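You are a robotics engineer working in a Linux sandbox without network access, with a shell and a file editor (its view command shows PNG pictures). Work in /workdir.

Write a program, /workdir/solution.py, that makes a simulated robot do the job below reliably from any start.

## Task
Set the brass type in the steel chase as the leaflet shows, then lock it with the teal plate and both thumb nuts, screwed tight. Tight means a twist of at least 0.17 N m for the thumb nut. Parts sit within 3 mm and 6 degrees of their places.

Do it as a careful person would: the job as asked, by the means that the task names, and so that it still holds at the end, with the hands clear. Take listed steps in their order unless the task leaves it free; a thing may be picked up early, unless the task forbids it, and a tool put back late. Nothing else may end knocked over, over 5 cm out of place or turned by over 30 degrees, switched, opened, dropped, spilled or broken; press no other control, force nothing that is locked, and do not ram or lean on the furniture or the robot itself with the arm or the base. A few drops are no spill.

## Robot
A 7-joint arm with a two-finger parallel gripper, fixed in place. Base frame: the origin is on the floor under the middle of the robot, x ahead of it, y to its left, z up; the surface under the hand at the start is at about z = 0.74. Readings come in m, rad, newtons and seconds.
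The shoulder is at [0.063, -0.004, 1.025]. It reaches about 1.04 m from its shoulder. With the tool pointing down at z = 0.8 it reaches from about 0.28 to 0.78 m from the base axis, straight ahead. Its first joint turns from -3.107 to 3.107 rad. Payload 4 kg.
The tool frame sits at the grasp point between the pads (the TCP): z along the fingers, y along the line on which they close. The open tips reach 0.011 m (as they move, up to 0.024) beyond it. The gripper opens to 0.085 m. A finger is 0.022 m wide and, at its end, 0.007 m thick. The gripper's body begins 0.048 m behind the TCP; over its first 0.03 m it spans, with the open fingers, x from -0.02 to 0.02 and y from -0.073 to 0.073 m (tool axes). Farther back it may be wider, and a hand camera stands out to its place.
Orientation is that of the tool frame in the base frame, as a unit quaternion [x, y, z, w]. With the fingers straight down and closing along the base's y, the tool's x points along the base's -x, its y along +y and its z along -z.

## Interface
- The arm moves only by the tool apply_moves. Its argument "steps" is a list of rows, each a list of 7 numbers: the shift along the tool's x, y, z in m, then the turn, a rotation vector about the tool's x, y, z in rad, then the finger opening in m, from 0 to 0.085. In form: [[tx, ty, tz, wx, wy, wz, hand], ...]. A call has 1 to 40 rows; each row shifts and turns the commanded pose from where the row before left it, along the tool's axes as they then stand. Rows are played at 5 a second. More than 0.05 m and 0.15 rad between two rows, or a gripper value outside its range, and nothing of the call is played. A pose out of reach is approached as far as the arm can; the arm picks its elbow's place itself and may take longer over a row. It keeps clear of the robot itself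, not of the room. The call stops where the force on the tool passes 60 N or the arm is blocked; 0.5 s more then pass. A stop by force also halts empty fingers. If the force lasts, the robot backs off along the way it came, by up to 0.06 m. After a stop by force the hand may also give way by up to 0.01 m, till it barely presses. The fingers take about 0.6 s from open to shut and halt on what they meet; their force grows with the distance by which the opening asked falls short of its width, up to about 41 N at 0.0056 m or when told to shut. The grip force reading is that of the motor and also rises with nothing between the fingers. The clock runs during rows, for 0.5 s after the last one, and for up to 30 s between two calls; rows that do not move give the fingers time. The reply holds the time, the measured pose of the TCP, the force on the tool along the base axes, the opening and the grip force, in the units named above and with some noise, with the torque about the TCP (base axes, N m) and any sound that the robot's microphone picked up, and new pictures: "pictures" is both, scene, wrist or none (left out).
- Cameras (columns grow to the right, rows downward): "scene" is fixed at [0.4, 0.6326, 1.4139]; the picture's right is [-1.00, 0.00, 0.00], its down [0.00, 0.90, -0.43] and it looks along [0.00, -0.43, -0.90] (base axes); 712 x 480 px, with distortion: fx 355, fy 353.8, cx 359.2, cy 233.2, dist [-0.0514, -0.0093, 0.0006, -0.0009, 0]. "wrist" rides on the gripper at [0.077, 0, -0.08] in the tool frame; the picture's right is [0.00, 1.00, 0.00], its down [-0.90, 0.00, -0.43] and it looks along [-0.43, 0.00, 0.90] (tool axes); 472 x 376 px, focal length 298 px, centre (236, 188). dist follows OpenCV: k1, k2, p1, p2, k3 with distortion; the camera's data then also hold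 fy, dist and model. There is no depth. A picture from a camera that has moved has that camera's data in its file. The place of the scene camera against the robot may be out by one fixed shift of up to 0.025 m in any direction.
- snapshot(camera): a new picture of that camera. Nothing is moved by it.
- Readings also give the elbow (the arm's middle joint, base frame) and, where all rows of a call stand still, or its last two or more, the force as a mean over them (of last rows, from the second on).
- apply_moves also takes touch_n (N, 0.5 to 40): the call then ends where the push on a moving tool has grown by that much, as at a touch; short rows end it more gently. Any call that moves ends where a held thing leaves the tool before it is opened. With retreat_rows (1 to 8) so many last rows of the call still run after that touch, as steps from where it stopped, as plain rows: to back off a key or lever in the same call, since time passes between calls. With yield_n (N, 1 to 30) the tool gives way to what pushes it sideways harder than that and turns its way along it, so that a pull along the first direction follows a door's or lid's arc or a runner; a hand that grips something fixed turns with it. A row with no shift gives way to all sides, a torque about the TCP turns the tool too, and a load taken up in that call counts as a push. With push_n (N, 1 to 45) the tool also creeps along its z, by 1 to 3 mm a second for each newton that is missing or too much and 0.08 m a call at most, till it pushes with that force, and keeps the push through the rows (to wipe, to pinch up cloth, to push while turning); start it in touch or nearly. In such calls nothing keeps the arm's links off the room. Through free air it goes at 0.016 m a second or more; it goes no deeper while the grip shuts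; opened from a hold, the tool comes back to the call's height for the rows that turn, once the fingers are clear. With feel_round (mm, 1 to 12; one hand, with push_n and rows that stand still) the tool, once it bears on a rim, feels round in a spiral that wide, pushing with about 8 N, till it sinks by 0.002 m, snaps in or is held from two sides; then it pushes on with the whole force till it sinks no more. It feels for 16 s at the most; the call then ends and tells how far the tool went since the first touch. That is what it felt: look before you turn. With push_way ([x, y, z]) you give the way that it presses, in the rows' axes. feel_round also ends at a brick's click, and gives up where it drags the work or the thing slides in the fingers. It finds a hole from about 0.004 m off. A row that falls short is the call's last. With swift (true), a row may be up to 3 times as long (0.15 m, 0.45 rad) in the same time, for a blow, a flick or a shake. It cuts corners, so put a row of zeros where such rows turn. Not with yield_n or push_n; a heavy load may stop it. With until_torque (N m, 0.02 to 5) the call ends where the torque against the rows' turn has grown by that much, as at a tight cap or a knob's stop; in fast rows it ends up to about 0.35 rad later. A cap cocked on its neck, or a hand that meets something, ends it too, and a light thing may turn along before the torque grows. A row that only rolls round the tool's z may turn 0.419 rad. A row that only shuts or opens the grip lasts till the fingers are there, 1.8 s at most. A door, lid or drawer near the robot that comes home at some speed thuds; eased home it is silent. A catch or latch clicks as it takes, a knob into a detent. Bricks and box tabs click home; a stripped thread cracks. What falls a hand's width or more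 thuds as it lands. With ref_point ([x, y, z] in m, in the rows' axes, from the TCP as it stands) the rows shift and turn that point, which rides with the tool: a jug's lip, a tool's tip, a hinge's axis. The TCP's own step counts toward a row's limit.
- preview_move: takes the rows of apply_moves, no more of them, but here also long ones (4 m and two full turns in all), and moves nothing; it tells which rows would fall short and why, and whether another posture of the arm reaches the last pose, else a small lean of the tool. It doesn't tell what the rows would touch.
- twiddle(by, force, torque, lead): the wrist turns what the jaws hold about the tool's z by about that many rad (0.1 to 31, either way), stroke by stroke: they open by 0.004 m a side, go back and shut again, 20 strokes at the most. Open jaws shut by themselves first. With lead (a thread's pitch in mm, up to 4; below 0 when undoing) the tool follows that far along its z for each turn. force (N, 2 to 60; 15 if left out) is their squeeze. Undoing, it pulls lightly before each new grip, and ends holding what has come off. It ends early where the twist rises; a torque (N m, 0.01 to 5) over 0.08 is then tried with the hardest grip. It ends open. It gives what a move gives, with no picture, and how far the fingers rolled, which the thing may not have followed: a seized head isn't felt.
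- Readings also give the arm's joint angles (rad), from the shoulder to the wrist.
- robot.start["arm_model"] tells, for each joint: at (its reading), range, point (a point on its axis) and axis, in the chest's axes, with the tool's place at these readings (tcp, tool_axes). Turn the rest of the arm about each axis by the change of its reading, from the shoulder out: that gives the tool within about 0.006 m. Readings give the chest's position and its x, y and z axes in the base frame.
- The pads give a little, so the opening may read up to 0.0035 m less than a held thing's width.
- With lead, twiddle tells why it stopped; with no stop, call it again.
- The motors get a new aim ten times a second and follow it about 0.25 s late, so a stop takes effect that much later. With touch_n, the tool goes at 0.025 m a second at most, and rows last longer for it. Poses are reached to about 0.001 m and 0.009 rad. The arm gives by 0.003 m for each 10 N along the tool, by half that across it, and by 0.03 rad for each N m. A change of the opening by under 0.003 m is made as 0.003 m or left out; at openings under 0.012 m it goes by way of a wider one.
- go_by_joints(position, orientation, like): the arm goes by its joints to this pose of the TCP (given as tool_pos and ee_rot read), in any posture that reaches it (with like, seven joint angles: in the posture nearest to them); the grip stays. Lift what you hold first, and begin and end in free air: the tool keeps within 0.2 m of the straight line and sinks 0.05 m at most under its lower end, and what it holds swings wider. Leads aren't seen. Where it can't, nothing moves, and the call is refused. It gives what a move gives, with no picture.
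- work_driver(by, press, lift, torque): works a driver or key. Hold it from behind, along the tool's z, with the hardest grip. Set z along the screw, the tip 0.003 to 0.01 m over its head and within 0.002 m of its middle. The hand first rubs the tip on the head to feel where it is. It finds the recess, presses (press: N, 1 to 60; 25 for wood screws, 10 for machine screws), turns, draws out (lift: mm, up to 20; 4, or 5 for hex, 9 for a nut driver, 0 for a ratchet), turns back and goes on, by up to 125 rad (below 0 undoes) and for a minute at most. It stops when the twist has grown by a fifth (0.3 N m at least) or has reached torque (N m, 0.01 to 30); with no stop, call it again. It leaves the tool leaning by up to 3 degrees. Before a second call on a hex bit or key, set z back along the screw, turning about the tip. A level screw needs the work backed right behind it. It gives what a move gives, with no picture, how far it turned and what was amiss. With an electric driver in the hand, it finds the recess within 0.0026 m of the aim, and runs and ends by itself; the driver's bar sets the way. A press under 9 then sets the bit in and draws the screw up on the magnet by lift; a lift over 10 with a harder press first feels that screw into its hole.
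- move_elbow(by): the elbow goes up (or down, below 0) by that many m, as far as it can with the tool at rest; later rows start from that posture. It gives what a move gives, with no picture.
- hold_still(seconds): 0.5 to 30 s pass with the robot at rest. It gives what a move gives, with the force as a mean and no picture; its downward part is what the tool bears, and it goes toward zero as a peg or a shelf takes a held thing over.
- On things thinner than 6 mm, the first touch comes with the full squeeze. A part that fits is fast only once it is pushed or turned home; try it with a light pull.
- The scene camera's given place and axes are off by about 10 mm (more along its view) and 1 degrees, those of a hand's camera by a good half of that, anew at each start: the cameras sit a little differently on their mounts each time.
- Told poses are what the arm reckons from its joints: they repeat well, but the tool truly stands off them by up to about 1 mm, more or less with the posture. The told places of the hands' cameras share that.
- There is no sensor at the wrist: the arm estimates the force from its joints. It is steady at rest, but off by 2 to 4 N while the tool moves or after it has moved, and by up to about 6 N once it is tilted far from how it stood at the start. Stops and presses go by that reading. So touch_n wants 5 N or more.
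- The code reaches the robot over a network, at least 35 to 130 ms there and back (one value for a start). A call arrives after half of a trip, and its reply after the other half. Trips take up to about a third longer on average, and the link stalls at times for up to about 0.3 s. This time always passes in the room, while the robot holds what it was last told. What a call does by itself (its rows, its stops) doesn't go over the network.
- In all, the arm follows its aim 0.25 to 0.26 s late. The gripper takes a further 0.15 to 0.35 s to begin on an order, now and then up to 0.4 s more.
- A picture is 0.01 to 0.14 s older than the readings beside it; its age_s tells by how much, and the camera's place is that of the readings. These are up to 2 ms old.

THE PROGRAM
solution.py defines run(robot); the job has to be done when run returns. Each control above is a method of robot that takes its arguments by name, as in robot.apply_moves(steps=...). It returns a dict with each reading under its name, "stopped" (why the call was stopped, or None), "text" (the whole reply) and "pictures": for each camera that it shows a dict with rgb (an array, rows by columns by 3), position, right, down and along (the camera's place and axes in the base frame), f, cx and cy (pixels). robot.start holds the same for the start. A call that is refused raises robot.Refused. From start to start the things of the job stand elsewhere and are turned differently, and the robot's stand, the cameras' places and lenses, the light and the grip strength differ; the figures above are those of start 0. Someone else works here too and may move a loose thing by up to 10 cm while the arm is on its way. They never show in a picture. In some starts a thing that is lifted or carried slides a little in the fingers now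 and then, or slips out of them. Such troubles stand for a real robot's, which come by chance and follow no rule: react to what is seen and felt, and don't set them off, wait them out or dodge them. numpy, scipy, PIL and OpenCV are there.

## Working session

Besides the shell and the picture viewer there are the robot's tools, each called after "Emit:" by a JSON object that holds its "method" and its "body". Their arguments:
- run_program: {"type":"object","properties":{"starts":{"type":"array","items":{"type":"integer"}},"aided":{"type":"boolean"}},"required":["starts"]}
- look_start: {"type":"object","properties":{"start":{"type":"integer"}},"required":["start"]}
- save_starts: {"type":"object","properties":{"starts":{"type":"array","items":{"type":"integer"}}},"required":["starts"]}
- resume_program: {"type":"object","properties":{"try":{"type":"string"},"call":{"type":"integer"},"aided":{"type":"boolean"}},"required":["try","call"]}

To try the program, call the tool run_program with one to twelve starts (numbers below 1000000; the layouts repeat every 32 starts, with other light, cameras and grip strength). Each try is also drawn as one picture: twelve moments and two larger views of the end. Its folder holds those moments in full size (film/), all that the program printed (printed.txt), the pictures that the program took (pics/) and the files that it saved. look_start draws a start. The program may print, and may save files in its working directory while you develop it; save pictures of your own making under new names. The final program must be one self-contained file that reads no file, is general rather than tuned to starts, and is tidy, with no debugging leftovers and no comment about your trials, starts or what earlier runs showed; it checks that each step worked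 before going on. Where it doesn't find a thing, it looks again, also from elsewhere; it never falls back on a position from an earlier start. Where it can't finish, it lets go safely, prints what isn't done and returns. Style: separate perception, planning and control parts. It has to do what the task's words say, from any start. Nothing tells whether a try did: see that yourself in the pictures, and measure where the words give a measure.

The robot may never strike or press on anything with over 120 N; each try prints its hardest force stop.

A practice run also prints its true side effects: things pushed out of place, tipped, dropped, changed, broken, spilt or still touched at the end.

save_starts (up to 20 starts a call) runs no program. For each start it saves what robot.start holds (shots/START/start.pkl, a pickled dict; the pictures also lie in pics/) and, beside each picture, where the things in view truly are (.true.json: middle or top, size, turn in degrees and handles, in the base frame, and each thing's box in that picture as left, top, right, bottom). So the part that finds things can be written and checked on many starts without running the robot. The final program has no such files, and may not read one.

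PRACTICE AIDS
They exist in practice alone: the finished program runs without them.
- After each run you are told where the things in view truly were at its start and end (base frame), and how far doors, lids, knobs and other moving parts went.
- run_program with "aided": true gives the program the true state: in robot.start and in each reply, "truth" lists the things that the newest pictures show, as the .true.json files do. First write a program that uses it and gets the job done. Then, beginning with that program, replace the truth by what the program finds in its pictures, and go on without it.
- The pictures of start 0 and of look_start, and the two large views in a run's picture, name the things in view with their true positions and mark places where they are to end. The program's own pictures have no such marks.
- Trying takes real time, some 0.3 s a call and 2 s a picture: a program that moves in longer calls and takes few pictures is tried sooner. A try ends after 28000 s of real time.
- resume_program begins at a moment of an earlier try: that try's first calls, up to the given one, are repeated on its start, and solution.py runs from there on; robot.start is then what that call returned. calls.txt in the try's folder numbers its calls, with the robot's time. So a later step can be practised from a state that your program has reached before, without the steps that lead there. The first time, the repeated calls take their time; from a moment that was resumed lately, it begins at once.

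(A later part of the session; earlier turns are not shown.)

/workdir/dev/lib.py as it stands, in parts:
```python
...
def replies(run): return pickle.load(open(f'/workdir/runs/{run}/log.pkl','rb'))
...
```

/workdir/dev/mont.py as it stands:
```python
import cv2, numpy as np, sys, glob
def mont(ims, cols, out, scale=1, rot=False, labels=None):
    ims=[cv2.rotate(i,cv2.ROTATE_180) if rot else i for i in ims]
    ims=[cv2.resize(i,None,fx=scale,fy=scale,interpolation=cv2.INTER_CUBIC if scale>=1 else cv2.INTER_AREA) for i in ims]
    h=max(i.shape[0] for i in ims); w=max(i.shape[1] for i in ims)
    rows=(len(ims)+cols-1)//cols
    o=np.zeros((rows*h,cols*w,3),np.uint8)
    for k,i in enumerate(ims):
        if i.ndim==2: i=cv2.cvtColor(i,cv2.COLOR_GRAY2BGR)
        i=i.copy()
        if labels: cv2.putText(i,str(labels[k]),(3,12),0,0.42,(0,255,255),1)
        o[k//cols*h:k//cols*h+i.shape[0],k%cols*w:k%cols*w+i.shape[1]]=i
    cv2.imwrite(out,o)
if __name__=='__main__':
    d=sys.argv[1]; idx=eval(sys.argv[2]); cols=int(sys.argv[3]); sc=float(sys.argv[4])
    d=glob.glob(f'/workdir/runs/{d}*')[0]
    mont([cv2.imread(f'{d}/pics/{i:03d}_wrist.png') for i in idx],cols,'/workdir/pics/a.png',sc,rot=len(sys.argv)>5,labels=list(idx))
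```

```bash
cd /workdir; cat src/e_parts.py src/f_paths.py src/h_arm.py
```

```text
# =============================================================================
# Perception: finding the parts
# =============================================================================

class Part:
    """A part where it was last seen. A die whose glyph was not legible has only a stand-in kind."""

    def __init__(self, kind, T, score=0.0, known=True):
        self.kind, self.T, self.score, self.known = kind, T, score, known

    @property
    def p(self):
        return self.T[:3, 3]

    @property
    def box(self):
        return self.T, self.kind.half

    @property
    def corners(self):
        return carry(self.T, CORNERS * self.kind.half)

    def poses(self):
        """All the poses that look the same."""
        return [self.T @ pose(R) for R in self.kind.turns]

    @property
    def tilt(self):
        return min(np.arccos(np.clip(T[2, 2], -1, 1)) for T in self.poses())


class Evidence:
    """The agreement maps of a view, without the pixels that known things account for."""

    def __init__(self, view, bench):
        self.view = bench.prepare(view)
        self.free = view.seen.copy()
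        self.stack = None

    def account_for(self, part):
        paint(self.view, self.free, part.corners, 0.0)
        self.stack = None

    def maps(self):
        """All maps in one tall image with blank borders; its second channel marks usable pixels."""
        if self.stack is None:
            both = np.stack([self.view.agreement * self.free, np.broadcast_to(self.free, self.view.agreement.shape)], -1)
            self.stack = np.vstack(np.pad(both, ((0, 0), (1, 1), (1, 1), (0, 0))))
        return self.stack

    def partness(self):
        return np.dstack([self.view.agreement.max(0) * self.free, self.free])


def project_many(view, points, Rs, ps):
    """The pixels of a shape's points for many poses at once."""
    R = (view.T[:3, :3].T @ Rs).astype(np.float32)
    t = ((ps - view.eye) @ view.T[:3, :3]).astype(np.float32)
    c = R @ points.T.astype(np.float32) + t[:, :, None]
    scale = np.float32(view.camera.focal) / np.maximum(c[:, 2], 1e-3)
    return c[:, 0] * scale + np.float32(view.camera.centre[0]), c[:, 1] * scale + np.float32(view.camera.centre[1])


def skin_scores(skin, Rs, ps, evidence):
    """For each pose: the area that agrees with the pictures less that which does not, and the area seen."""
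    points, normals, areas, kinds = skin
    sums = np.zeros((len(Rs), 2))
    for e in evidence:
        rows, columns = e.free.shape
        to_eye = np.einsum("bji,bj->bi", Rs, e.view.eye - ps)
        facing = to_eye @ normals.T / np.linalg.norm(to_eye, axis=1, keepdims=True)
        front = facing.max(0) > 0
        u, v = project_many(e.view, points[front], Rs, ps)
        v = np.clip(v + 1, 0, rows + 1) + (kinds[front] * (rows + 2)).astype(np.float32)
        values = cv2.remap(e.maps(), np.clip(u + 1, 0, columns + 1), v, cv2.INTER_LINEAR)
        weights = np.clip(facing[:, front], 0, None) * areas[front] / np.linalg.norm(e.view.eye - ps[0])
        sums += (weights[:, None] @ values)[:, 0]
    return sums.T


def climb(score, T, spread, rounds=7, count=160):
    """Search round a pose for the highest score; spread gives the shifts and turns to begin with."""
    random = np.random.default_rng(0)
    mean, root = np.zeros(6), np.diag(spread)
    for _ in range(rounds):
        steps = mean + random.standard_normal((count, 6)) @ root
        steps[0] = mean
        scores = score(turn(steps[:, 3:]) @ T[:3, :3], T[:3, 3] + steps[:, :3])
        best = steps[np.argsort(-scores)[:count // 7]]
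        root = np.linalg.cholesky(0.75 * np.cov(best.T) + 0.25 * root.T @ root + 1e-14 * np.eye(6)).T
        mean = best.mean(0)
    T = pose(turn(mean[3:]) @ T[:3, :3], T[:3, 3] + mean[:3])
    return T, float(score(T[None, :3, :3], T[None, :3, 3])[0])


def spread_of(length, angle):
    return np.array([length] * 3 + [angle] * 3)


class GlyphMatch:
    """Correlates a die's glyph, as it would look from each view near a given pose, with the pictures."""

    CELL = 0.6 * MM

    def __init__(self, kind, T, evidence):
        self.terms = []
        nx, ny = (kind.half[:2] / self.CELL).astype(int)
        x, y = np.meshgrid(np.arange(-nx, nx + 1) * self.CELL, np.arange(-ny, ny + 1) * self.CELL)
        points = np.stack([x, y, np.full(x.shape, kind.half[2])], -1)
        for e in evidence:
            to_eye = carry(inverse(T), e.view.eye) - kind.half[2] * UP
            distance = np.linalg.norm(to_eye)
            if to_eye[2] < 0.4 * distance:
                continue
            lag = to_eye[:2] / to_eye[2] * RELIEF
            top, middle, foot = [self.stencil(kind, x.shape, k * lag) for k in (0, 0.5, 1)]
            look = np.maximum(top, 0.25 * np.maximum(middle, foot))
            look = cv2.GaussianBlur(look, (0, 0), 0.6 * distance / e.view.camera.focal / self.CELL)
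            used = (abs(points[..., :2] - lag) < kind.half[:2] - 0.7 * MM).all(-1) | (top > 0.5)
            pixels = e.view.project(carry(T, points))
            clear = sample(e.free, pixels, border=cv2.BORDER_CONSTANT) > 0.9
            if (clear & used).sum() > 0.7 * used.sum():
                used &= clear
                look = look[used] - look[used].mean()
                weight = used.sum() * self.CELL ** 2 * to_eye[2] / distance ** 2
                self.terms.append((e.view, points[used], look / np.linalg.norm(look), weight))
        self.weight = sum(term[3] for term in self.terms)

    @classmethod
    def stencil(cls, kind, shape, offset):
        fine = np.zeros((shape[0] * 4, shape[1] * 4), np.uint8)
        middle = np.array(fine.shape[::-1]) / 2 - 0.5
        loops = [(((np.array(loop) * MM + offset) * 4 / cls.CELL + middle) * 16).astype(np.int32) for loop in kind.glyph]
        cv2.fillPoly(fine, loops, 255, shift=4)
        return cv2.resize(fine, shape[::-1], interpolation=cv2.INTER_AREA).astype(np.float32) / 255

    def __call__(self, Rs, ps):
        total = np.zeros(len(Rs))
        for view, points, look, weight in self.terms:
            values = cv2.remap(view.light, *project_many(view, points, Rs, ps), cv2.INTER_LINEAR)
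            values -= values.mean(1, keepdims=True)
            total += weight * (values @ look) / (np.linalg.norm(values, axis=1) + 1e-6)
        return total / max(self.weight, 1e-9)


def polish(kind, T, evidence, spread, rounds=6):
    """The best pose near T by colours and glyph. Returns it, its score and the glyph's correlation."""
    match = GlyphMatch(kind, T, evidence) if kind.glyph else None
    weight = 2.0 * match.weight if match else 0.0

    def score(Rs, ps):
        total = skin_scores(kind.fine_skin, Rs, ps, evidence)[0]
        return total + weight * (match(Rs, ps) - 0.6) if weight else total

    T, value = climb(score, T, spread, rounds, 100)
    return T, value, float(match(T[None, :3, :3], T[None, :3, 3])[0]) if weight else None


def read_die(stand_in, T, evidence):
    """Tell which die this is and which way its glyph points, where a view shows its face."""
    names = ["border"] if stand_in.name == "border" else [name for name in GLYPHS if name != "border"]
    steps = np.array(list(itertools.product(np.arange(-2, 3) * 1.2 * MM, np.arange(-2, 3) * 1.2 * MM, (-0.2, -0.1, 0, 0.1, 0.2))))
    spins = turn(steps[:, 2:] * UP)
    facing = sorted(evidence, key=lambda e: -T[:3, 2] @ (e.view.eye - T[:3, 3]) / np.sum((e.view.eye - T[:3, 3]) ** 2))
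    readings = []
    for name in names:
        kind = KINDS[name]
        for quarter in range(0, 4 // len(kind.turns), 2 if name == "border" else 1):
            start = T @ pose(rot_z(quarter * np.pi / 2))
            match = GlyphMatch(kind, start, facing[:2])
            if match.terms:
                Rs, ps = start[:3, :3] @ spins, carry(start, steps * (1, 1, 0))
                scores = match(Rs, ps)
                readings.append((scores.max(), kind, pose(Rs[scores.argmax()], ps[scores.argmax()])))
    readings.sort(key=lambda reading: -reading[0])
    fits = [(kind, *polish(kind, start, evidence, spread_of(0.8 * MM, 0.06)))
            for score, kind, start in readings[:4] if score > max(0.5, readings[0][0] - 0.15)]
    fits = [fit for fit in fits if fit[3] is not None and fit[3] > 0.7]
    if not fits:
        return None
    kind, T, score, _ = max(fits, key=lambda fit: fit[2])
    return Part(kind, T, score)


def rough_poses(kind, rest, spot, evidence, bench):
    """The best of many poses in which a kind of part could rest near a spot."""
    reach = 0.012 if max(kind.size) < 0.03 else 0.024
    offsets = np.linspace(-reach, reach, 7) * (1, 0.6)[kind.name != "border"]
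    yaws = np.radians(np.arange(0, 360 if kind.glyph and rest[2, 2] ** 2 < 0.5 else 180, 15))[:1 if kind.name == "nut" else None]
    steps = np.array(list(itertools.product(offsets, offsets, yaws)))
    ps = spot * (1, 1, 0) + steps * (1, 1, 0)
    ps[:, 2] = bench.ground(ps) + abs(rest[2]) @ kind.half
    Rs = turn(steps[:, 2:] * UP) @ rest
    scores = skin_scores(kind.coarse_skin, Rs, ps, evidence)[0]
    return scores.max(), pose(Rs[scores.argmax()], ps[scores.argmax()])


def identify(spot, evidence, bench):
    """The part that best explains the colours round a spot."""
    guesses = [(*rough_poses(KINDS[name], rest, spot, evidence, bench), KINDS[name])
               for name in ("K", "border", "spacer", "nut", "plate") for rest in KINDS[name].rests]
    guesses.sort(key=lambda guess: -guess[0])
    fits = []
    for score, T, kind in guesses[:6]:
        if score > max(0.5 * guesses[0][0], 0):
            spread = spread_of(0.012 * max(kind.size) ** 0.4, 0.003 / max(kind.size))
            spread[3:5] = 0.003 / min(kind.size[:2])
            fits.append((kind, *climb(lambda Rs, ps: skin_scores(kind.coarse_skin, Rs, ps, evidence)[0], T, spread)))
    parts = []
    for kind, T, score in sorted(fits, key=lambda fit: -fit[2])[:3]:
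        if score < 0.8 * max(fit[2] for fit in fits):
            break
        part = read_die(kind, T, evidence) if kind.glyph else None
        if part is None:
            T, score, _ = polish(kind, T, evidence, spread_of(MM, 0.05))
            part = Part(kind, T, score, known=not kind.glyph or kind.name == "border")
        parts.append(part)
    return max(parts, key=lambda part: part.score, default=None)


def agreement_of(part, evidence):
    """How well the part's outline is filled with its colours, from -1 to 1."""
    good, seen = skin_scores(part.kind.fine_skin, part.T[None, :3, :3], part.p[None], evidence)
    return float(good[0] / (seen[0] + 1e-9))


def nearest_evidence(evidence, point, count=5):
    seeing = [e for e in evidence if e.view.sees(point, 5)]
    return sorted(seeing, key=lambda e: np.linalg.norm(e.view.eye - point))[:count]


def find_parts(views, bench, known=(), around=None, radius=0.0):
    """The parts that the views show, other than the known ones; all over the bench or round a point."""
    evidence = [Evidence(view, bench) for view in views]
    for e, part in itertools.product(evidence, known):
        e.account_for(part)
    grid = bench.grid(2 * MM, bench.table + 0.014, around, radius)
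    pixels = [e.view.project(grid).astype(np.float32) for e in evidence]

    def partness():
        sums = sum(sample(e.partness(), p, border=cv2.BORDER_CONSTANT) for e, p in zip(evidence, pixels))
        return cv2.GaussianBlur(sums[..., 0] / (sums[..., 1] + 0.3), (0, 0), 1.5)

    too_big = cv2.morphologyEx((partness() > -0.3).astype(np.uint8), cv2.MORPH_OPEN, np.ones((31, 31)))
    untried = 1 - cv2.dilate(too_big, np.ones((9, 9)))
    parts = []
    for _ in range(45):
        _, strength, _, (i, j) = cv2.minMaxLoc(partness() * untried)
        if strength < 0.2:
            break
        cv2.circle(untried, (i, j), 4, 0, -1)
        near = nearest_evidence(evidence, grid[j, i])
        part = identify(grid[j, i].astype(float), near, bench) if len(near) > 1 else None
        if part is not None and agreement_of(part, near) > 0.5:
            parts.append(part)
            for e in evidence:
                e.account_for(part)
    return parts


# =============================================================================
# Planning: paths and viewpoints
# =============================================================================

def lean_and_yaw(R):
    """Split a tool orientation into a lean about a level axis and a yaw."""
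    axis = np.cross(-UP, R[:, 2])
    size = np.linalg.norm(axis)
    lean = axis / size * np.arctan2(size, -R[2, 2]) if size > 1e-9 else np.zeros(3)
    return lean, heading(turn(-lean) @ R @ DOWN)


def straight_path(start, goal, step=0.045):
    """Poses on a straight line; the hand yaws the way round that the last joint allows."""
    (lean0, yaw0), (lean1, yaw1) = lean_and_yaw(start[:3, :3]), lean_and_yaw(goal[:3, :3])
    way = goal[:3, 3] - start[:3, 3]
    short = wrap(yaw1 - yaw0)
    for yaw in (short, short - np.copysign(2 * np.pi, short), short):
        angle = np.hypot(yaw, np.linalg.norm(lean1 - lean0))
        n = max(1, int(np.ceil(max(np.linalg.norm(way) / step, angle / 0.13))))
        poses = [pose(turn(lean0 + (lean1 - lean0) * t) @ rot_z(yaw0 + yaw * t) @ DOWN, start[:3, 3] + way * t)
                 for t in np.linspace(0, 1, n + 1)]
        rolls = [q[6] for q in map(joint_angles, poses) if q is not None]
        if np.all(abs(np.diff(rolls)) < np.pi):
            break
    return poses[1:]


def viewpoint(target, distance, yaw, slant=0.0, toward=None):
    """The tool pose whose camera looks at target, slanted from the vertical toward a bearing."""
    upright = rot_z(yaw) @ rot_y(np.arcsin(-CAMERA_MOUNT[0, 2])) @ DOWN
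    toward = yaw if toward is None else toward
    R = turn(slant * np.array([np.sin(toward), -np.cos(toward), 0])) @ upright
    eye = np.asarray(target) - distance * R @ CAMERA_MOUNT[:3, 2]
    return pose(R, eye - R @ CAMERA_MOUNT[:3, 3])


def bearing(point):
    return np.arctan2(point[1] - SHOULDER[1], point[0] - SHOULDER[0])


def level(angle):
    return np.array([np.cos(angle), np.sin(angle), 0.0])


def plan_view(target, distance, slant, toward, joints, is_free):
    """A handy, free tool pose for a look at target, as near to the wished direction as can be."""
    for farther, outward in itertools.product((0, 0.04, 0.08, 0.14), (0, 0.15, 0.3, 0.45, 0.6)):
        lean = slant * level(toward) + outward * level(bearing(target))
        options = []
        for yaw in bearing(target) + np.radians(np.arange(30, 331, 30)):
            T = viewpoint(target, distance + farther, yaw, np.linalg.norm(lean), np.arctan2(lean[1], lean[0]))
            if reachable(T):
                q = joint_angles(T)
                options.append((np.linalg.norm(q - joints) + 2 * (q[3] - 1.5) ** 2 + 3 * (1 + T[2, 2]), T))
        for _, T in sorted(options, key=lambda option: option[0]):
            if is_free(T):
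                return T
    return None


# =============================================================================
# Control: the arm
# =============================================================================

class Arm:
    """Straight moves, guarded pushes, the grip and the wrist camera."""

    def __init__(self, robot):
        self.robot = robot
        self.camera = Camera(robot.start["pictures"]["wrist"])
        self.aim = WIDE_OPEN
        self.note(robot.start)

    def note(self, reply):
        self.reply = reply
        self.T = pose(Rotation.from_quat(reply["ee_rot"]).as_matrix(), reply["tool_pos"])
        self.opening = reply["opening"]
        self.force = np.array(reply["contact_force"])
        self.joints = np.array(reply["joint angles"])

    def play(self, steps, rest=0, **options):
        """Play steps in the tool's frame. Returns whether all of them ran."""
        rows = [[*map(float, step), self.aim] for step in steps] + [[0.0] * 6 + [self.aim]] * rest
        for k in range(0, len(rows), 40):
            self.note(self.robot.apply_moves(steps=rows[k:k + 40], **options))
            if self.reply["stopped"] or any("out of reach" in key for key in self.reply):
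                return False
        return True

    def follow(self, poses, **options):
        links = [inverse(a) @ b for a, b in zip([self.T] + poses, poses)]
        return self.play([(*T[:3, 3], *turn_vector(T[:3, :3])) for T in links], **options)

    def move(self, *goals, step=0.045, **options):
        """Go through the goals on straight lines."""
        poses = [self.T]
        for goal in goals:
            poses += straight_path(poses[-1], goal, step)
        return self.follow(poses[1:], **options)

    def push(self, vector, step=MM, **options):
        """Shift the commanded pose by a vector in base axes, slowly."""
        n = max(1, int(np.ceil(np.linalg.norm(vector) / step)))
        return self.play([(*(self.T[:3, :3].T @ vector / n), 0, 0, 0)] * n, **options)

    def grip(self, opening, rest=3):
        self.aim = float(np.clip(opening, 0, WIDE_OPEN))
        self.play([], rest=rest)

    def square_elbow(self):
        """Bring the elbow back over the arm's plane if it has wandered; only in free air."""
        like = joint_angles(self.T)
        if abs(self.joints[2]) > 0.3 and like is not None:
            self.go_by_joints(self.T)

    def go_by_joints(self, T):
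        try:
            self.note(self.robot.go_by_joints(position=T[:3, 3].tolist(), like=joint_angles(T).tolist(),
                                              orientation=Rotation.from_matrix(T[:3, :3]).as_quat().tolist()))
        except self.robot.Refused:
            return False
        return True

    def look(self):
        self.play([], rest=1, pictures="wrist")
        return View(self.reply, self.camera)
```

```bash
cd /workdir/dev; for f in lib.py hook.py build.py mock2.py t6.py x_survey.py x_ins.py x_plate.py; do echo "#### $f"; cat $f; done
```

```text
#### lib.py
"""Load the pieces of src/ into one namespace for offline work."""
import glob, pickle, sys, time, os
sys.path.insert(0,'/workdir/dev')
for _f in sorted(glob.glob('/workdir/src/[a-z]_*.py')): exec(compile(open(_f).read(),_f,'exec'),globals())
from mont import mont
np.set_printoptions(precision=3,suppress=True,linewidth=200)
def replies(run): return pickle.load(open(f'/workdir/runs/{run}/log.pkl','rb'))
def views_of(run,cam=None):
    R=[r for r in replies(run) if r.get('pictures') and 'wrist' in r['pictures']]
    cam=cam or Camera(R[0]['pictures']['wrist']); V=[]
    for r in R:
        v=View(r,cam); v.tag=r.get('tag'); v.truth=r.get('truth'); V.append(v)
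    return V,cam
def crop(v,p,half=0.03,size=200,gain=1):
    p=np.array(p); c=v.project(p); r=half*v.camera.focal/((p-v.eye)@v.T[:3,2]); k=2*r/size
    A=np.array([[k,0,c[0]-r+k/2],[0,k,c[1]-r+k/2]])
    im=cv2.warpAffine(np.clip(v.rgb[...,::-1]*gain,0,255).astype(np.uint8),A,(size,size),flags=cv2.INTER_CUBIC|cv2.WARP_INVERSE_MAP)
    def pen(P,col=(0,255,0)):
        for u in (v.project(P)-A[:,2])/k:
            if abs(u).max()<5000: cv2.circle(im,(int(u[0]*16),int(u[1]*16)),5,col,-1,cv2.LINE_AA,4)
    return im,pen
def mosaic(V,xs,ys,z):
    X,Y=np.meshgrid(xs,ys); P=np.stack([X,Y,0*X+z],-1); best=np.full(X.shape,-1e9); out=np.zeros(X.shape+(3,),np.float32)
    for v in V:
        uv=v.project(P); ok=v.inside(uv)&~hidden(P.reshape(-1,3),v.eye,v.fingers(.004)).reshape(X.shape)
        sc=np.where(ok,-np.hypot(X-v.eye[0],Y-v.eye[1]),-1e10); m=sc>best; best[m]=sc[m]; out[m]=sample(v.rgb,uv)[m]
    return out[...,::-1].clip(0,255).astype(np.uint8).copy()
def data009(s):
    M,f,C,tr=pickle.load(open('/workdir/dev/cal009.pkl','rb'))[s]; V,cam=views_of(f'009_start{s}'); cam.mount,cam.focal=M,f
    for v in V: v.mount_at(M)
    return V,cam,C,tr
S009=(0,1,9,11,15,17,18,27,45,62)
def short(n): return n.split()[1].upper() if n.startswith('letter') else {'locking plate':'plate','thumb nut':'nut'}.get(n,n.split()[0])
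def bench009(s):
    V,cam,C,tr=data009(s); O=[v for v in V if v.tag in('over','tall')]; Sv=[v for v in V if v.tag=='survey']
    cam.table_colour=table_colour(Sv); B=Bench(C,find_leaflet(O,C[2,3]-CHASE_BASE)); B.find_boards(Sv)
    return V,Sv,B,tr
def show_part(part,v,size=150,gain=1.3):
    im,pen=crop(v,part.p,max(.024,max(part.kind.size)*.65),size,gain); P=carry(part.T,part.kind.edges[0])
    pen(P[~hidden(P,v.eye,[box(a,b,part.T) for a,b in part.kind.blocks()])]); return im
def compare(parts,tr,verbose=True):
    left=list(parts); out=[]
    for t in tr:
        n=short(t['name']); c=np.array(t['centre']); p=min(parts,key=lambda p:np.linalg.norm(p.p-c)); d=(p.p-c)*1000
        if np.linalg.norm(d)>10: out.append(f'MISSING {n} {c}'); continue
        if p in left: left.remove(p)
        yaw=min(abs(np.degrees(wrap(heading(T)-np.radians(t['yaw'])))) for T in p.poses() ); tl=np.degrees(p.tilt)
        bad=(p.known and p.kind.name!=n) or (not p.known and t['tilt']<45) or np.abs(d).max()>1.7 or (t['tilt']<45 and yaw>4) or abs(tl-t['tilt'])>5
        if bad or verbose>1: out.append(f"{n}->{p.kind.name}{'' if p.known else '?'} d{d.round(1)} yaw {yaw:.0f} tilt {tl:.0f}/{t['tilt']}")
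    return out,left
#### hook.py
import pickle, time, traceback
LOG=[]; TAG=[None]
_note=Arm.note
def _n(self,reply):
    reply['tag']=TAG[0]; LOG.append(reply); _note(self,reply)
Arm.note=_n
def save_log(): pickle.dump(LOG,open('log.pkl','wb'))
def say(arm,s=''):
    r=arm.reply; print(s,'#%d'%(len(LOG)-1),'p',np.round(arm.T[:3,3]*1000,1),'F',r['contact_force'],'o %.1f'%(r['opening']*1000),'g',r['finger_force'],(r['stopped'] or '')[:110])
def dev_setup(robot,s):
    arm=Arm(robot); M,f,C,tr=pickle.load(open('/workdir/dev/cal009.pkl','rb'))[s]; arm.camera.mount,arm.camera.focal=M,f
    parts=[Part(KINDS[n],T,0,k) for n,T,k in pickle.load(open(f'/workdir/dev/parts{s}.pkl','rb'))]
    return arm,C,parts
def at(p,yaw): return pose(rot_z(yaw)@DOWN,p)
def settle(arm,T,tol=.25*MM,n=6,quiet=False):
    out=[]
    for i in range(n):
        e=T[:3,3]-arm.T[:3,3]; out.append((e*1000).round(1).tolist())
        if np.hypot(*e[:2])<tol and i: break
        arm.move(T,rest=1)
    if not quiet: print('  settle',out)
def dev_bench(arm,s,C):
    M,f,C,tr=pickle.load(open('/workdir/dev/cal009.pkl','rb'))[s]
    arm.camera.table_colour=np.array([149.,128,111]); return Bench(C,[])
def extra(arm): return {k:v for k,v in arm.reply.items() if k not in ('text','pictures','truth','tag','elbow','joint angles','chest position','chest axes','ee_rot','time_s','stopped','tool_pos')}
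#### build.py
import glob,sys
s=''.join(open(f).read() for f in sorted(glob.glob('/workdir/src/[a-z]_*.py')))
if len(sys.argv)>1: s+='\n\n'+open('/workdir/dev/hook.py').read()+'\n\n'+''.join(open(f'/workdir/dev/{a}.py').read() for a in sys.argv[1:])
open('/workdir/solution.py','w').write(s); compile(s,'solution.py','exec'); print(len(s.splitlines()),'lines')
#### mock2.py
import sys, pickle, json, runpy, os
from lib import *
class Mock:
    class Refused(Exception): pass
    def __init__(s,run):
        s.L=[r for r in replies(run)]; s.start=s.L[0]; s.pics=[r for r in s.L[1:] if r.get('pictures')]
        s.T=pose(Rotation.from_quat(s.start['ee_rot']).as_matrix(),s.start['tool_pos']); s.q=s.start['joint angles']
    def rep(s,pic=False):
        d=dict(s.start); d.update(tool_pos=list(s.T[:3,3]),ee_rot=list(Rotation.from_matrix(s.T[:3,:3]).as_quat())); d['joint angles']=list(s.q)
        if pic: d['pictures']=min(s.pics,key=lambda r:np.linalg.norm(np.array(r['pictures']['wrist']['position'])-(s.T@CAMERA_MOUNT)[:3,3]))['pictures']
        return d
    def apply_moves(s,steps,pictures=None,**k):
        for r in steps:
            assert np.linalg.norm(r[:3])<=0.05 and np.linalg.norm(r[3:6])<=0.15,r
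            s.T=s.T@nudge(np.array(r[:6])); q=joint_angles(s.T)
            if q is None or abs(q[6])>3.05 or abs(q[5])>2.04 or abs(q[6]-s.q[6])>1: print('BAD',s.T[:3,3],q)
            if q is not None: s.q=q
        return s.rep(pictures)
    def go_by_joints(s,position,orientation,like):
        s.T=pose(Rotation.from_quat(orientation).as_matrix(),position); s.q=like; return s.rep()
    def __getattr__(s,n): return lambda **k: s.rep()
if __name__=='__main__':
    os.chdir('/tmp')
    for i in sys.argv[1:]: runpy.run_path('/workdir/solution.py')['run'](Mock(i))
#### t6.py
from lib import *
for s in eval(sys.argv[1]):
    V,Sv,B,tr=bench009(s); t=time.time(); parts=find_parts(Sv+[v for v in V if v.tag=='chase'][1:6],B); t=time.time()-t
    out,left=compare(parts,tr); print(s,'%.0fs'%t,len(parts),[p.kind.name+'%d'%np.degrees(p.tilt) for p in left],*out,sep=' | ')
    pickle.dump([(p.kind.name,p.T,p.known) for p in parts],open(f'parts{s}.pkl','wb'))
    mont([show_part(p,min((v for v in Sv if v.sees(p.p,5)),key=lambda v:np.linalg.norm(v.eye-p.p))) for p in parts],8,f'/workdir/pics/p{s}.png',labels=[p.kind.name+('' if p.known else '?')+' %d'%np.degrees(p.tilt) for p in parts])
#### x_survey.py
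def run(robot):
    arm=Arm(robot); O=[]
    TAG[0]='over'
    for k,az in enumerate((0.5,0.15,-0.2)):
        T=viewpoint([0.06+.55*np.cos(az),.55*np.sin(az),TABLE_Z],0.39,az+np.pi)
        if k==0: arm.go_by_joints(T)
        else: arm.move(T)
        O.append(arm.look())
    arm.camera.mount=rough_mount(O)
    for v in O: v.mount_at(arm.camera.mount)
    sc,C=max((rough_chase(v) for v in O),key=lambda r:r[0]); c=carry(C,CHASE_MIDDLE)
    TAG[0]='tall'
    for dy in (-.25,-.08,.08,.25):
        arm.move(plan_view([c[0]+.22,c[1]+dy,TABLE_Z+.08],0.36,0.45,0,arm.joints,lambda T:T[2,3]>1.01)); O.append(arm.look())
    arm.square_elbow()
    TAG[0]='chase'; V=[]
    for yaw,slant,d in ((1.57,.44,0.17),(1.57,0.1,0.24),(2.3,0.35,0.22),(3.14,.44,0.22),(-2.4,.44,0.22),(-1.57,0.1,0.22),(-1.57,.44,0.17),(-0.7,.44,0.22)):
        T=viewpoint(c,d,yaw,slant); arm.move(T); V.append(arm.look())
    C,share=calibrate(V,O,rough_chase(V[1])[1]); c=carry(C,CHASE_MIDDLE)
    arm.square_elbow()
    TAG[0]='survey'; err=[]
    for dx,ys in ((.125,np.linspace(.36,-.38,6)),(0,np.linspace(-.42,.42,7)),(-.125,np.linspace(.36,-.38,6))):
        for dy in ys:
            p=np.array([c[0]+dx,c[1]+dy,TABLE_Z]); az=np.arctan2(p[1],p[0]-.06)
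            T=plan_view(p,0.25,0,0,arm.joints,lambda T:True)
            ok=arm.move(T); v=arm.look(); d=inverse(T)@v.tool; err.append([*d[:3,3]*1000,*turn_vector(d[:3,:3])*1000])
            if not ok: say(arm,'fail')
        arm.square_elbow()
    print(round(sc,2),share.__round__(2),np.abs(err).max(0).round(1))
    save_log()
#### x_ins.py
def run(robot):
    arm,C,parts=dev_setup(robot,0)
    C=pose(rot_z(heading(C)),C[:3,3])
    def near(x,y): return min(parts,key=lambda p:np.hypot(p.p[0]-x,p.p[1]-y))
    arm.go_by_joints(at([.55,.2,.9],-np.pi/2))
    xs=[0,0,0]
    for (x,y),row,off in (((.566,.257),0,0),((.602,.295),0,0),((.61,-.138),0,0),((.544,.407),1,.0009),((.535,-.169),2,-.0005)):
        p=near(x,y); k=p.kind; w,h=k.size[0],k.size[2]
        P=min(p.poses(),key=lambda T:-T[2,2]*9+abs(wrap(heading(T)+np.pi/2))); P=pose(rot_z(heading(P)),[*p.p[:2],.746+h/2])
        G=pose(DOWN,[max(0,.0115-w/2),0,-h/2+.011+.0239])
        arm.aim=.032; arm.move(shift(z=.06)@P@G); arm.square_elbow(); arm.move(shift(z=.02)@P@G,rest=1); arm.move(P@G,step=.006,rest=1)
        arm.grip(.014,5); say(arm,k.name+' grip'); G=inverse(P)@arm.T; G[1,3]=0; G[:3,:3]=DOWN
        arm.move(shift(z=.08)@arm.T)
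        S=C@shift(xs[row]+w/2+.002,(1-row)*ROW_PITCH+off,h/2)@G
        arm.move(shift(z=.07)@S,shift(z=.026)@S); arm.look(); arm.move(shift(z=.011)@S,step=.005,rest=1); settle(arm,shift(z=.011)@S)
        ok=arm.push(-UP*.0125,step=.0015,touch_n=6,rest=1); print('  down',ok,((inverse(C)@arm.T)[:3,3]-(inverse(C)@S)[:3,3]).round(4)*1000,arm.force,arm.reply['stopped'])
        ok=arm.push(-C[:3,0]*.0035,step=.001,rest=2); print('  home',ok,((inverse(C)@arm.T)[:3,3]-(inverse(C)@S)[:3,3]).round(4)*1000,arm.force)
        arm.look()
        arm.push(C[:3,0]*.001+UP*.001,rest=1)
        arm.grip(.025,4); say(arm,'  open'); arm.push(UP*.03,.006); arm.push(UP*.05,.025); arm.aim=.085; arm.play([],rest=3); arm.look(); xs[row]+=w
    save_log()
#### x_plate.py
def run(robot):
    arm,C,parts=dev_setup(robot,0); C=pose(rot_z(heading(C)),C[:3,3]); B=dev_bench(arm,0,C)
    P=pickle.load(open('/workdir/dev/close2.pkl','rb')); k=KINDS['plate']
    tip=tip_reach(.0533)
    Gs=[pose(rot_z(a)@DOWN,[0,0,k.half[2]-.0045+tip]) for a in (np.pi/2,-np.pi/2)]
    print([(joint_angles(P@G),joint_angles(C@shift(.15,0,.02)@G)) for G in Gs])
    G=min(Gs,key=lambda G:abs(joint_angles(C@shift(.15,0,.02)@G)[6]))
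    arm.aim=.07; arm.move(shift(z=.1)@arm.T,shift(x=-.02,z=.06)@P@G); arm.move(shift(z=.015)@P@G,rest=1); arm.move(P@G,step=.005,rest=1); say(arm,'at')
    arm.grip(.047,5); say(arm,'grip'); G=inverse(P)@arm.T; G[0,3]=0
    arm.move(shift(x=-.02,z=.06)@arm.T,step=.01,rest=3); say(arm,'lifted'); arm.square_elbow()
    S=C@shift(STUD_X-HOLE_X,0,k.half[2])
    arm.move(shift(z=.08)@S@G); arm.square_elbow(); arm.move(shift(z=.035)@S@G,rest=2); v=arm.look()
    T,share=fit_edges([v],v.tool@inverse(G),k.edges,k.blocks(),reaches=(8,6,4,3,2),slack=(.0005,.003,.001,.03,.003,.003))
    print('in hand',share,(inverse(v.tool@inverse(G))@T)[:3,3]*1000,turn_vector((inverse(v.tool@inverse(G))@T)[:3,:3]).round(3)); G=inverse(T)@v.tool
    def h(): return (inverse(S)@arm.T@inverse(G))[:3,3].round(4)*1000
    arm.move(shift(x=.003,z=.021)@S@G,step=.005,rest=1); arm.push(-UP*.006,rest=3); print('off',h(),arm.force); arm.push(UP*.005,rest=1)
    arm.move(shift(z=.020)@S@G,step=.005,rest=1); print('above',h()); arm.look(); arm.push(-UP*.005,rest=3); print('on',h(),arm.force); arm.look()
    arm.grip(.06,5); say(arm,'open'); print(extra(arm)); arm.push(UP*.06,.01); arm.aim=.085; arm.play([],rest=3); arm.look()
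    # nut
    k=KINDS['nut']; N=pickle.load(open('/workdir/dev/close0.pkl','rb')); z=N[:3,2]; y=np.cross(UP,z); y/=np.linalg.norm(y); N=pose(np.c_[np.cross(y,z),y,z],N[:3,3])
    G=pose(DOWN,[0,0,.001+tip_reach(.024)])
    if not reachable(N@G): G=pose(rot_z(np.pi))@G
    arm.aim=.036; arm.move(shift(z=.08)@N@G); arm.square_elbow(); arm.move(N@shift(z=.02)@G,rest=1); arm.move(N@G,step=.005,rest=1); say(arm,'nut at'); arm.grip(.018,5); say(arm,'nut grip')
    arm.move(shift(z=.06)@arm.T,step=.02); F=pose(rot_z(heading(N)),[.58,-.24,.751]); arm.move(shift(z=.04)@F@G,shift(z=.005)@F@G); arm.push(-UP*.006,rest=2); say(arm,'down'); arm.grip(.04); arm.push(UP*.06,.02); arm.aim=.085
    W=[]
    for a in range(3):
        arm.move(plan_view(F[:3,3],.15,.45,a*2.1,arm.joints,lambda T:T[2,3]>.8)); W.append(arm.look())
    F,share=fit_edges(W,F,k.edges,[],reaches=(8,6,4,3,2),slack=(.005,.005,.001,.001,.001,.001)); print(F[:3,3],share); F=shift(*F[:2,3],.751)
    G=pose(rot_z(np.pi)@DOWN,[0,0,-.003+tip_reach(.024)])
    arm.aim=.036; arm.move(shift(z=.06)@F@G); arm.square_elbow(); arm.move(shift(z=.015)@F@G,rest=1); arm.move(F@G,step=.005,rest=1); arm.grip(.018,5); say(arm,'regrip'); G=inverse(F)@arm.T; G[1,3]=0
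    arm.move(shift(z=.08)@arm.T,step=.02); S=shift(*carry(C,[STUD_X,STUD_Y,.0097+.005]))
    arm.move(shift(z=.06)@S@G,shift(z=.018)@S@G,rest=1); arm.look(); arm.move(shift(z=.0105)@S@G,step=.004,rest=1); print('above',h())
    for i in range(6): arm.push(-UP*.001,rest=2); print(h(),arm.force)
    arm.look()
    save_log()
```

View /workdir/start0/pics/000_scene.png

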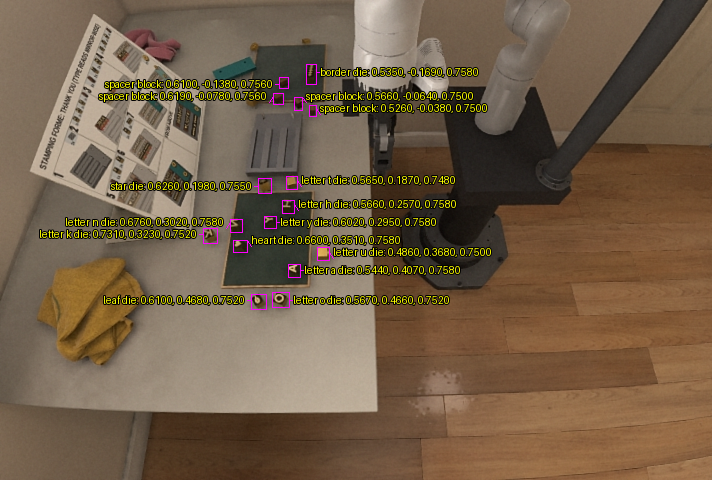

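```bash
cd /workdir; ls -t pics | head -60; cat runs/012_start0/printed.txt | head -60; tail -20 runs/012_start0/calls.txt | cut -c1-200
```

```text
a.png
p15.png
p62.png
p45.png
p11.png
p27.png
p9.png
p18.png
p1.png
p17.png
p0.png
b.png
leaf.png
sc16.png
sc12.png
sc8.png
sc4.png
sc0.png
[(None, array([ 0.0047545 ,  0.83832214,  0.        ,  1.4383824 , -0.        ,
        0.86488811,  3.13688324])), (None, array([ 0.0047545 ,  0.83832214,  0.        ,  1.4383824 , -0.        ,
        0.86488811, -0.00470941]))]
at #3 p [ 750.7 -202.1  781.9] F [-2.2, -1.0, 0.9] o 70.3 g 0.2 
grip #4 p [ 750.8 -202.3  782.3] F [-1.7, -0.9, 0.5] o 47.3 g 0.0 
lifted #5 p [ 730.6 -202.5  841.7] F [-0.1, -0.3, -0.1] o 47.3 g 0.0 
in hand 0.5219123505976095 [-0.64797524  0.77654746  0.03670561] [-0.034 -0.    -0.001]
off [ 0.3  3.2 14.9] [-2.8 -1.4  0.7]
above [-0.8 -0.1 20.6]
on [-0.8 -0.1 14.6] [-1.4  1.   0.4]
open #17 p [603.9   2.7 805.3] F [-1.4, 1.1, 0.5] o 60.5 g 0.1 
{'contact_force': [-1.4, 1.1, 0.5], 'mean force': [-1.37, 1.03, 0.45], 'wrist_torque': [-0.13, -0.23, 0.12], 'opening': 0.0605, 'finger_force': 0.1, "joints allow a turn about the tool's z of": [3.84, -3.84]}
nut at #24 p [ 558.8 -335.3  773.8] F [-0.9, 0.0, 1.2] o 36.4 g 0.1 
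nut grip #25 p [ 558.7 -335.5  774. ] F [-1.1, -0.3, 0.8] o 24.8 g 39.8 
down #28 p [ 579.5 -240.1  779.1] F [-4.5, 0.1, 7.6] o 24.8 g 39.8 
[ 0.57912116 -0.24054989  0.75270652] 0.74
regrip #41 p [ 579.2 -240.7  772.3] F [-1.3, -1.7, 2.6] o 24.8 g 39.6 
above [ 0.6 -0.2 10.4]
[ 0.6 -0.3  9.2] [ 0.  -0.6 -0.3]
[ 0.6 -0.2  8.3] [-1.  -1.4  1.9]
[ 0.9 -0.2  8.2] [-1.3 -1.8  4.3]
[ 0.8 -0.2  8.2] [-0.3 -1.8  5.7]
[ 0.7 -0.2  8.1] [-0.6 -1.7  5.8]
[ 0.6 -0.2  8.1] [-0.8 -1.7  7.4]
147 225.5 s apply_moves
148 226.3 s apply_moves
149 229.5 s apply_moves
150 230.3 s apply_moves
151 232.2 s apply_moves
152 234.3 s go_by_joints
153 235.5 s apply_moves
154 236.9 s apply_moves
155 238.9 s apply_moves
156 240.3 s apply_moves
157 242.5 s apply_moves
158 243.3 s apply_moves
159 244.5 s apply_moves
160 245.7 s apply_moves
161 246.9 s apply_moves
162 248.1 s apply_moves
163 249.3 s apply_moves
164 250.5 s apply_moves
165 251.7 s apply_moves
166 252.5 s apply_moves
```

View /workdir/pics/leaf.png

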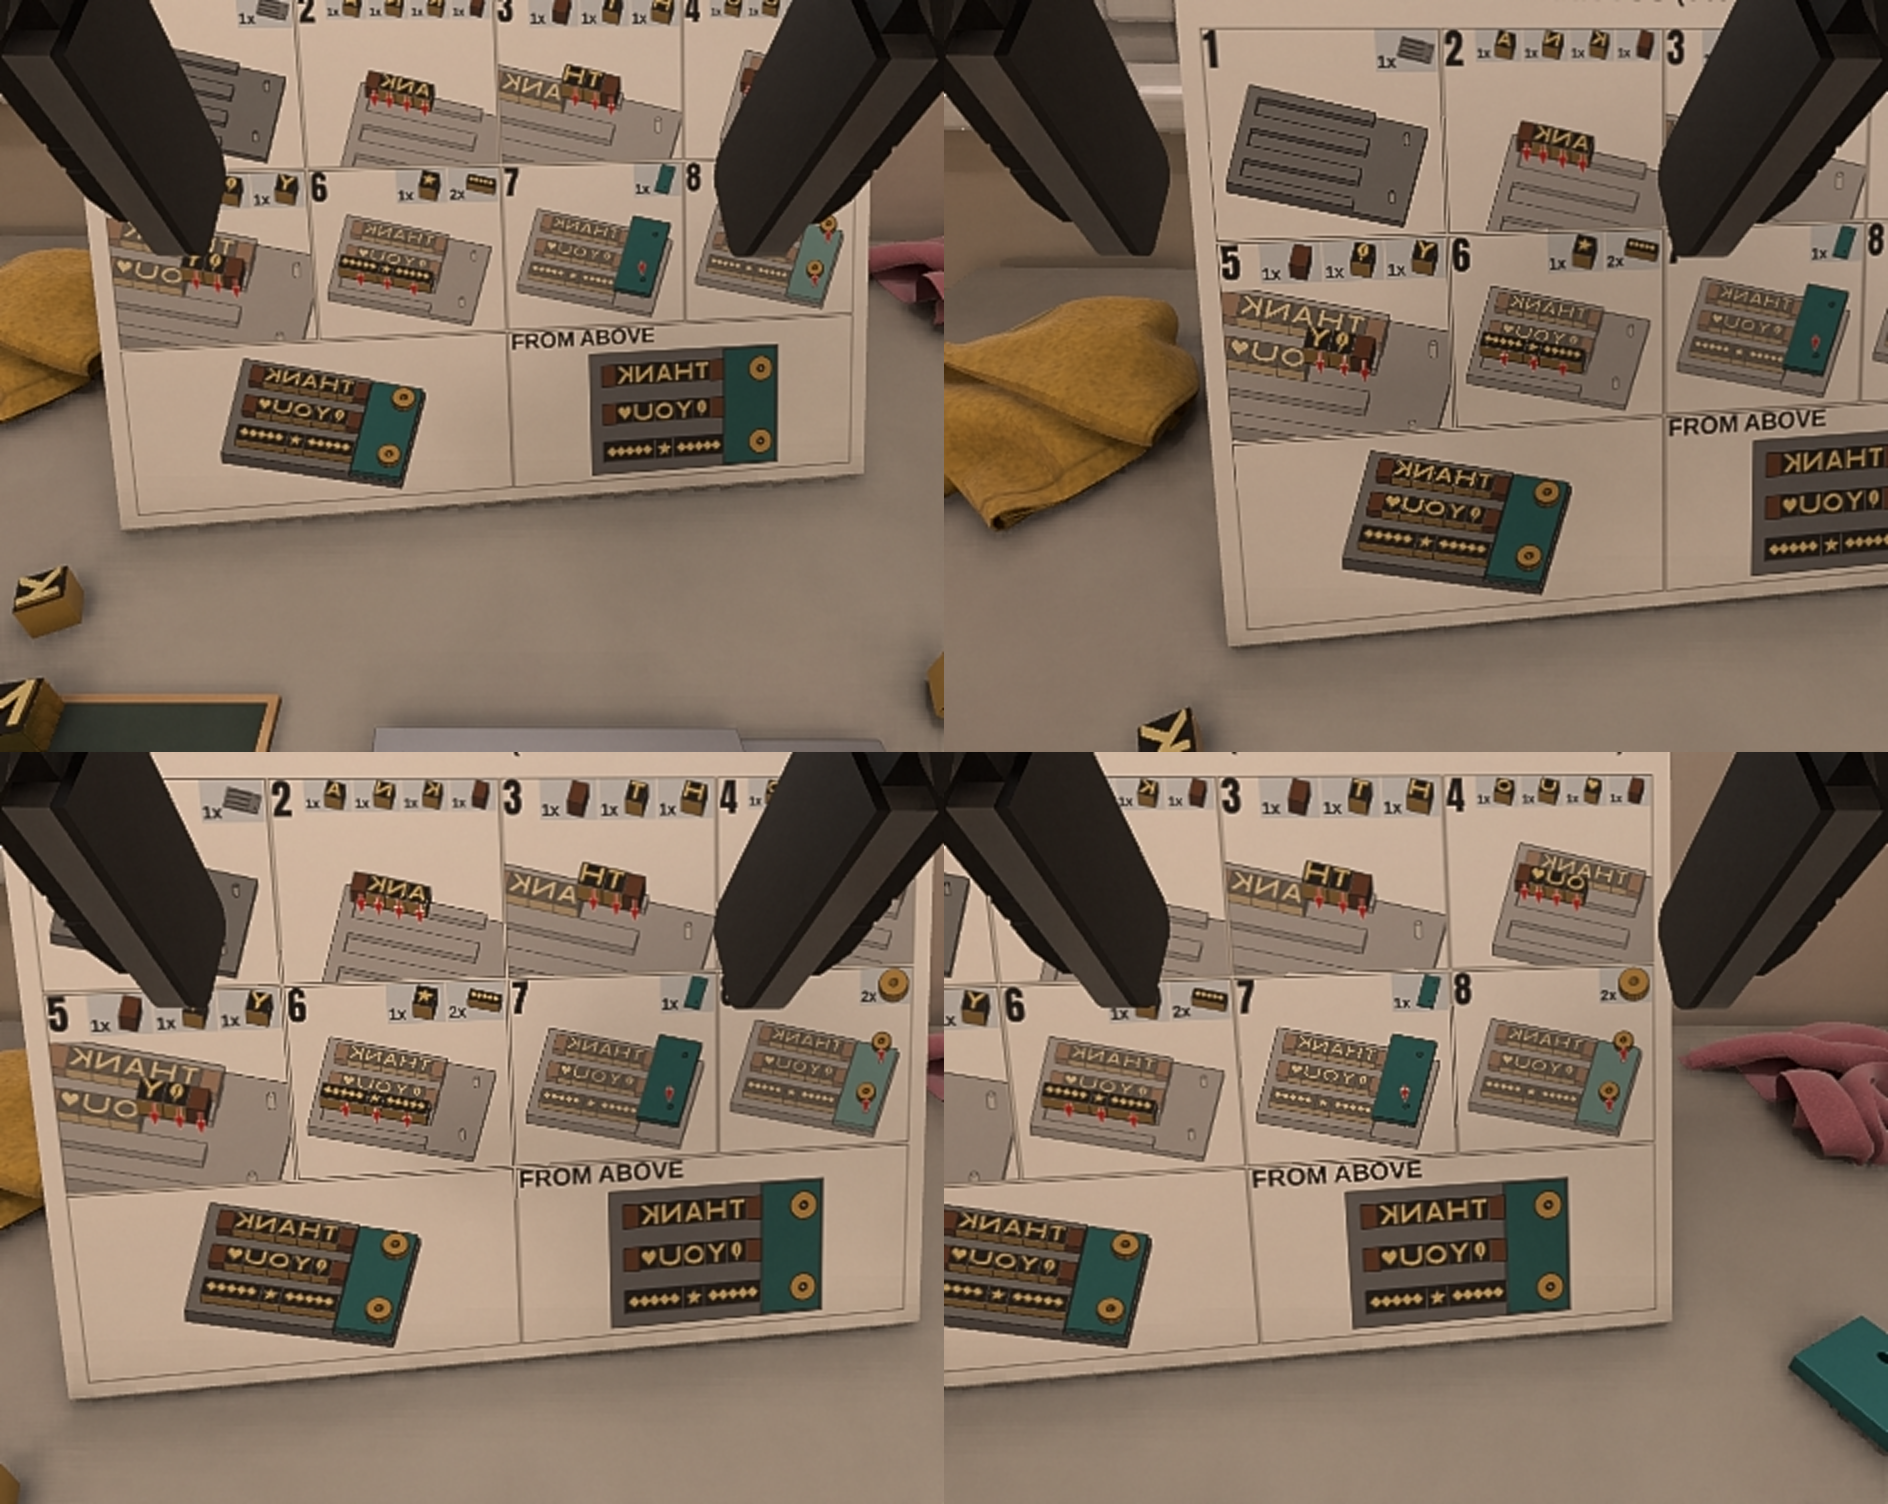

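View /workdir/pics/p27.png

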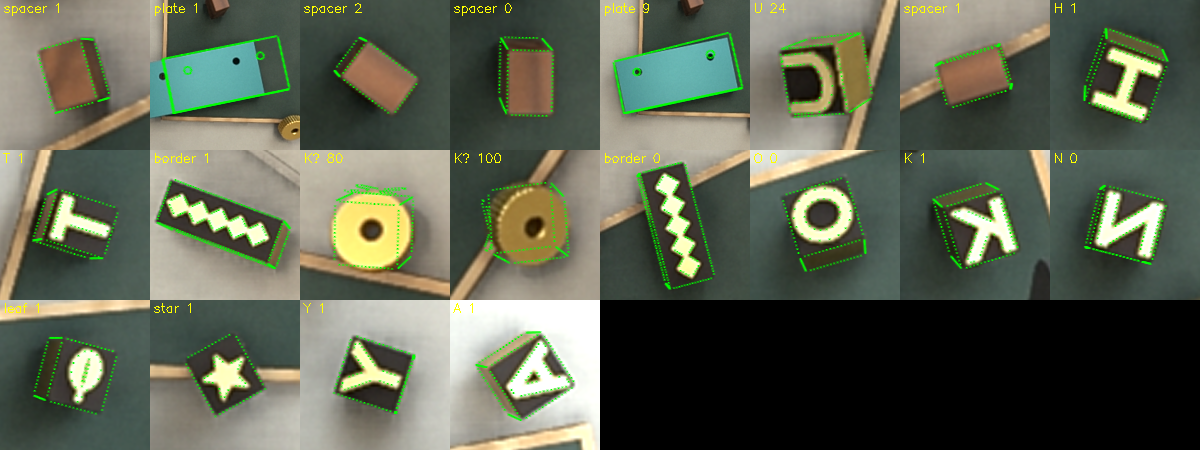

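```bash
cd /workdir; ls runs/012_start0 runs/012_start0/film; cd dev; python3 - <<'E'
from lib import *
import glob
fs=sorted(glob.glob('/workdir/runs/012_start0/film/*'))
ims=[cv2.imread(f) for f in fs]; print([i.shape for i in ims][:3], len(ims))
R=replies('012_start0'); print({k:v for k,v in replies('009_start0')[0].items() if k=='arm_model'})
E
```

```text
runs/012_start0:
calls.txt
film
film.png
log.pkl
pics
printed.txt
solution.py

runs/012_start0/film:
00_0s.png
01_17s.png
02_35s.png
03_53s.png
04_71s.png
05_87s.png
06_110s.png
07_131s.png
08_156s.png
09_185s.png
10_222s.png
11_253s.png
[(400, 640, 3), (400, 640, 3), (400, 640, 3)] 12
{'arm_model': {'at': [0.60755, 0.34505, -0.16877, 1.64375, 0.06213, 1.1582, 2.35078], 'range': [[-3.05433, 3.05433], [-2.19911, 2.19911], [-3.05433, 3.05433], [0.03491, 2.53073], [-3.05433, 3.05433], [-2.04204, 2.04204], [-3.05433, 3.05433]], 'point': [[0.06, 0.0, -0.1284], [0.0631, -0.0044, 0.0], [0.1251, 0.031, 0.198], [0.1791, 0.0762, 0.3963], [0.3089, 0.2166, 0.3131], [0.377, 0.2857, 0.2706], [0.3769, 0.2858, 0.1031]], 'axis': [[0.0, 0.0, 1.0], [-0.5708, 0.8211, 0.0], [-0.2777, -0.1931, -0.9411], [-0.6925, 0.7192, 0.0568], [-0.6438, -0.6516, 0.4011], [-0.7114, 0.7028, -0.0001], [0.0001, 0.0002, 1.0]], 'slides': [False, False, False, False, False, False, False], 'tcp': [0.3768, 0.2858, -0.0389], 'tool_axes': [[-1.0, -0.0006, 0.0001], [-0.0006, 1.0, -0.0002], [-0.0001, -0.0002, -1.0]]}}
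```

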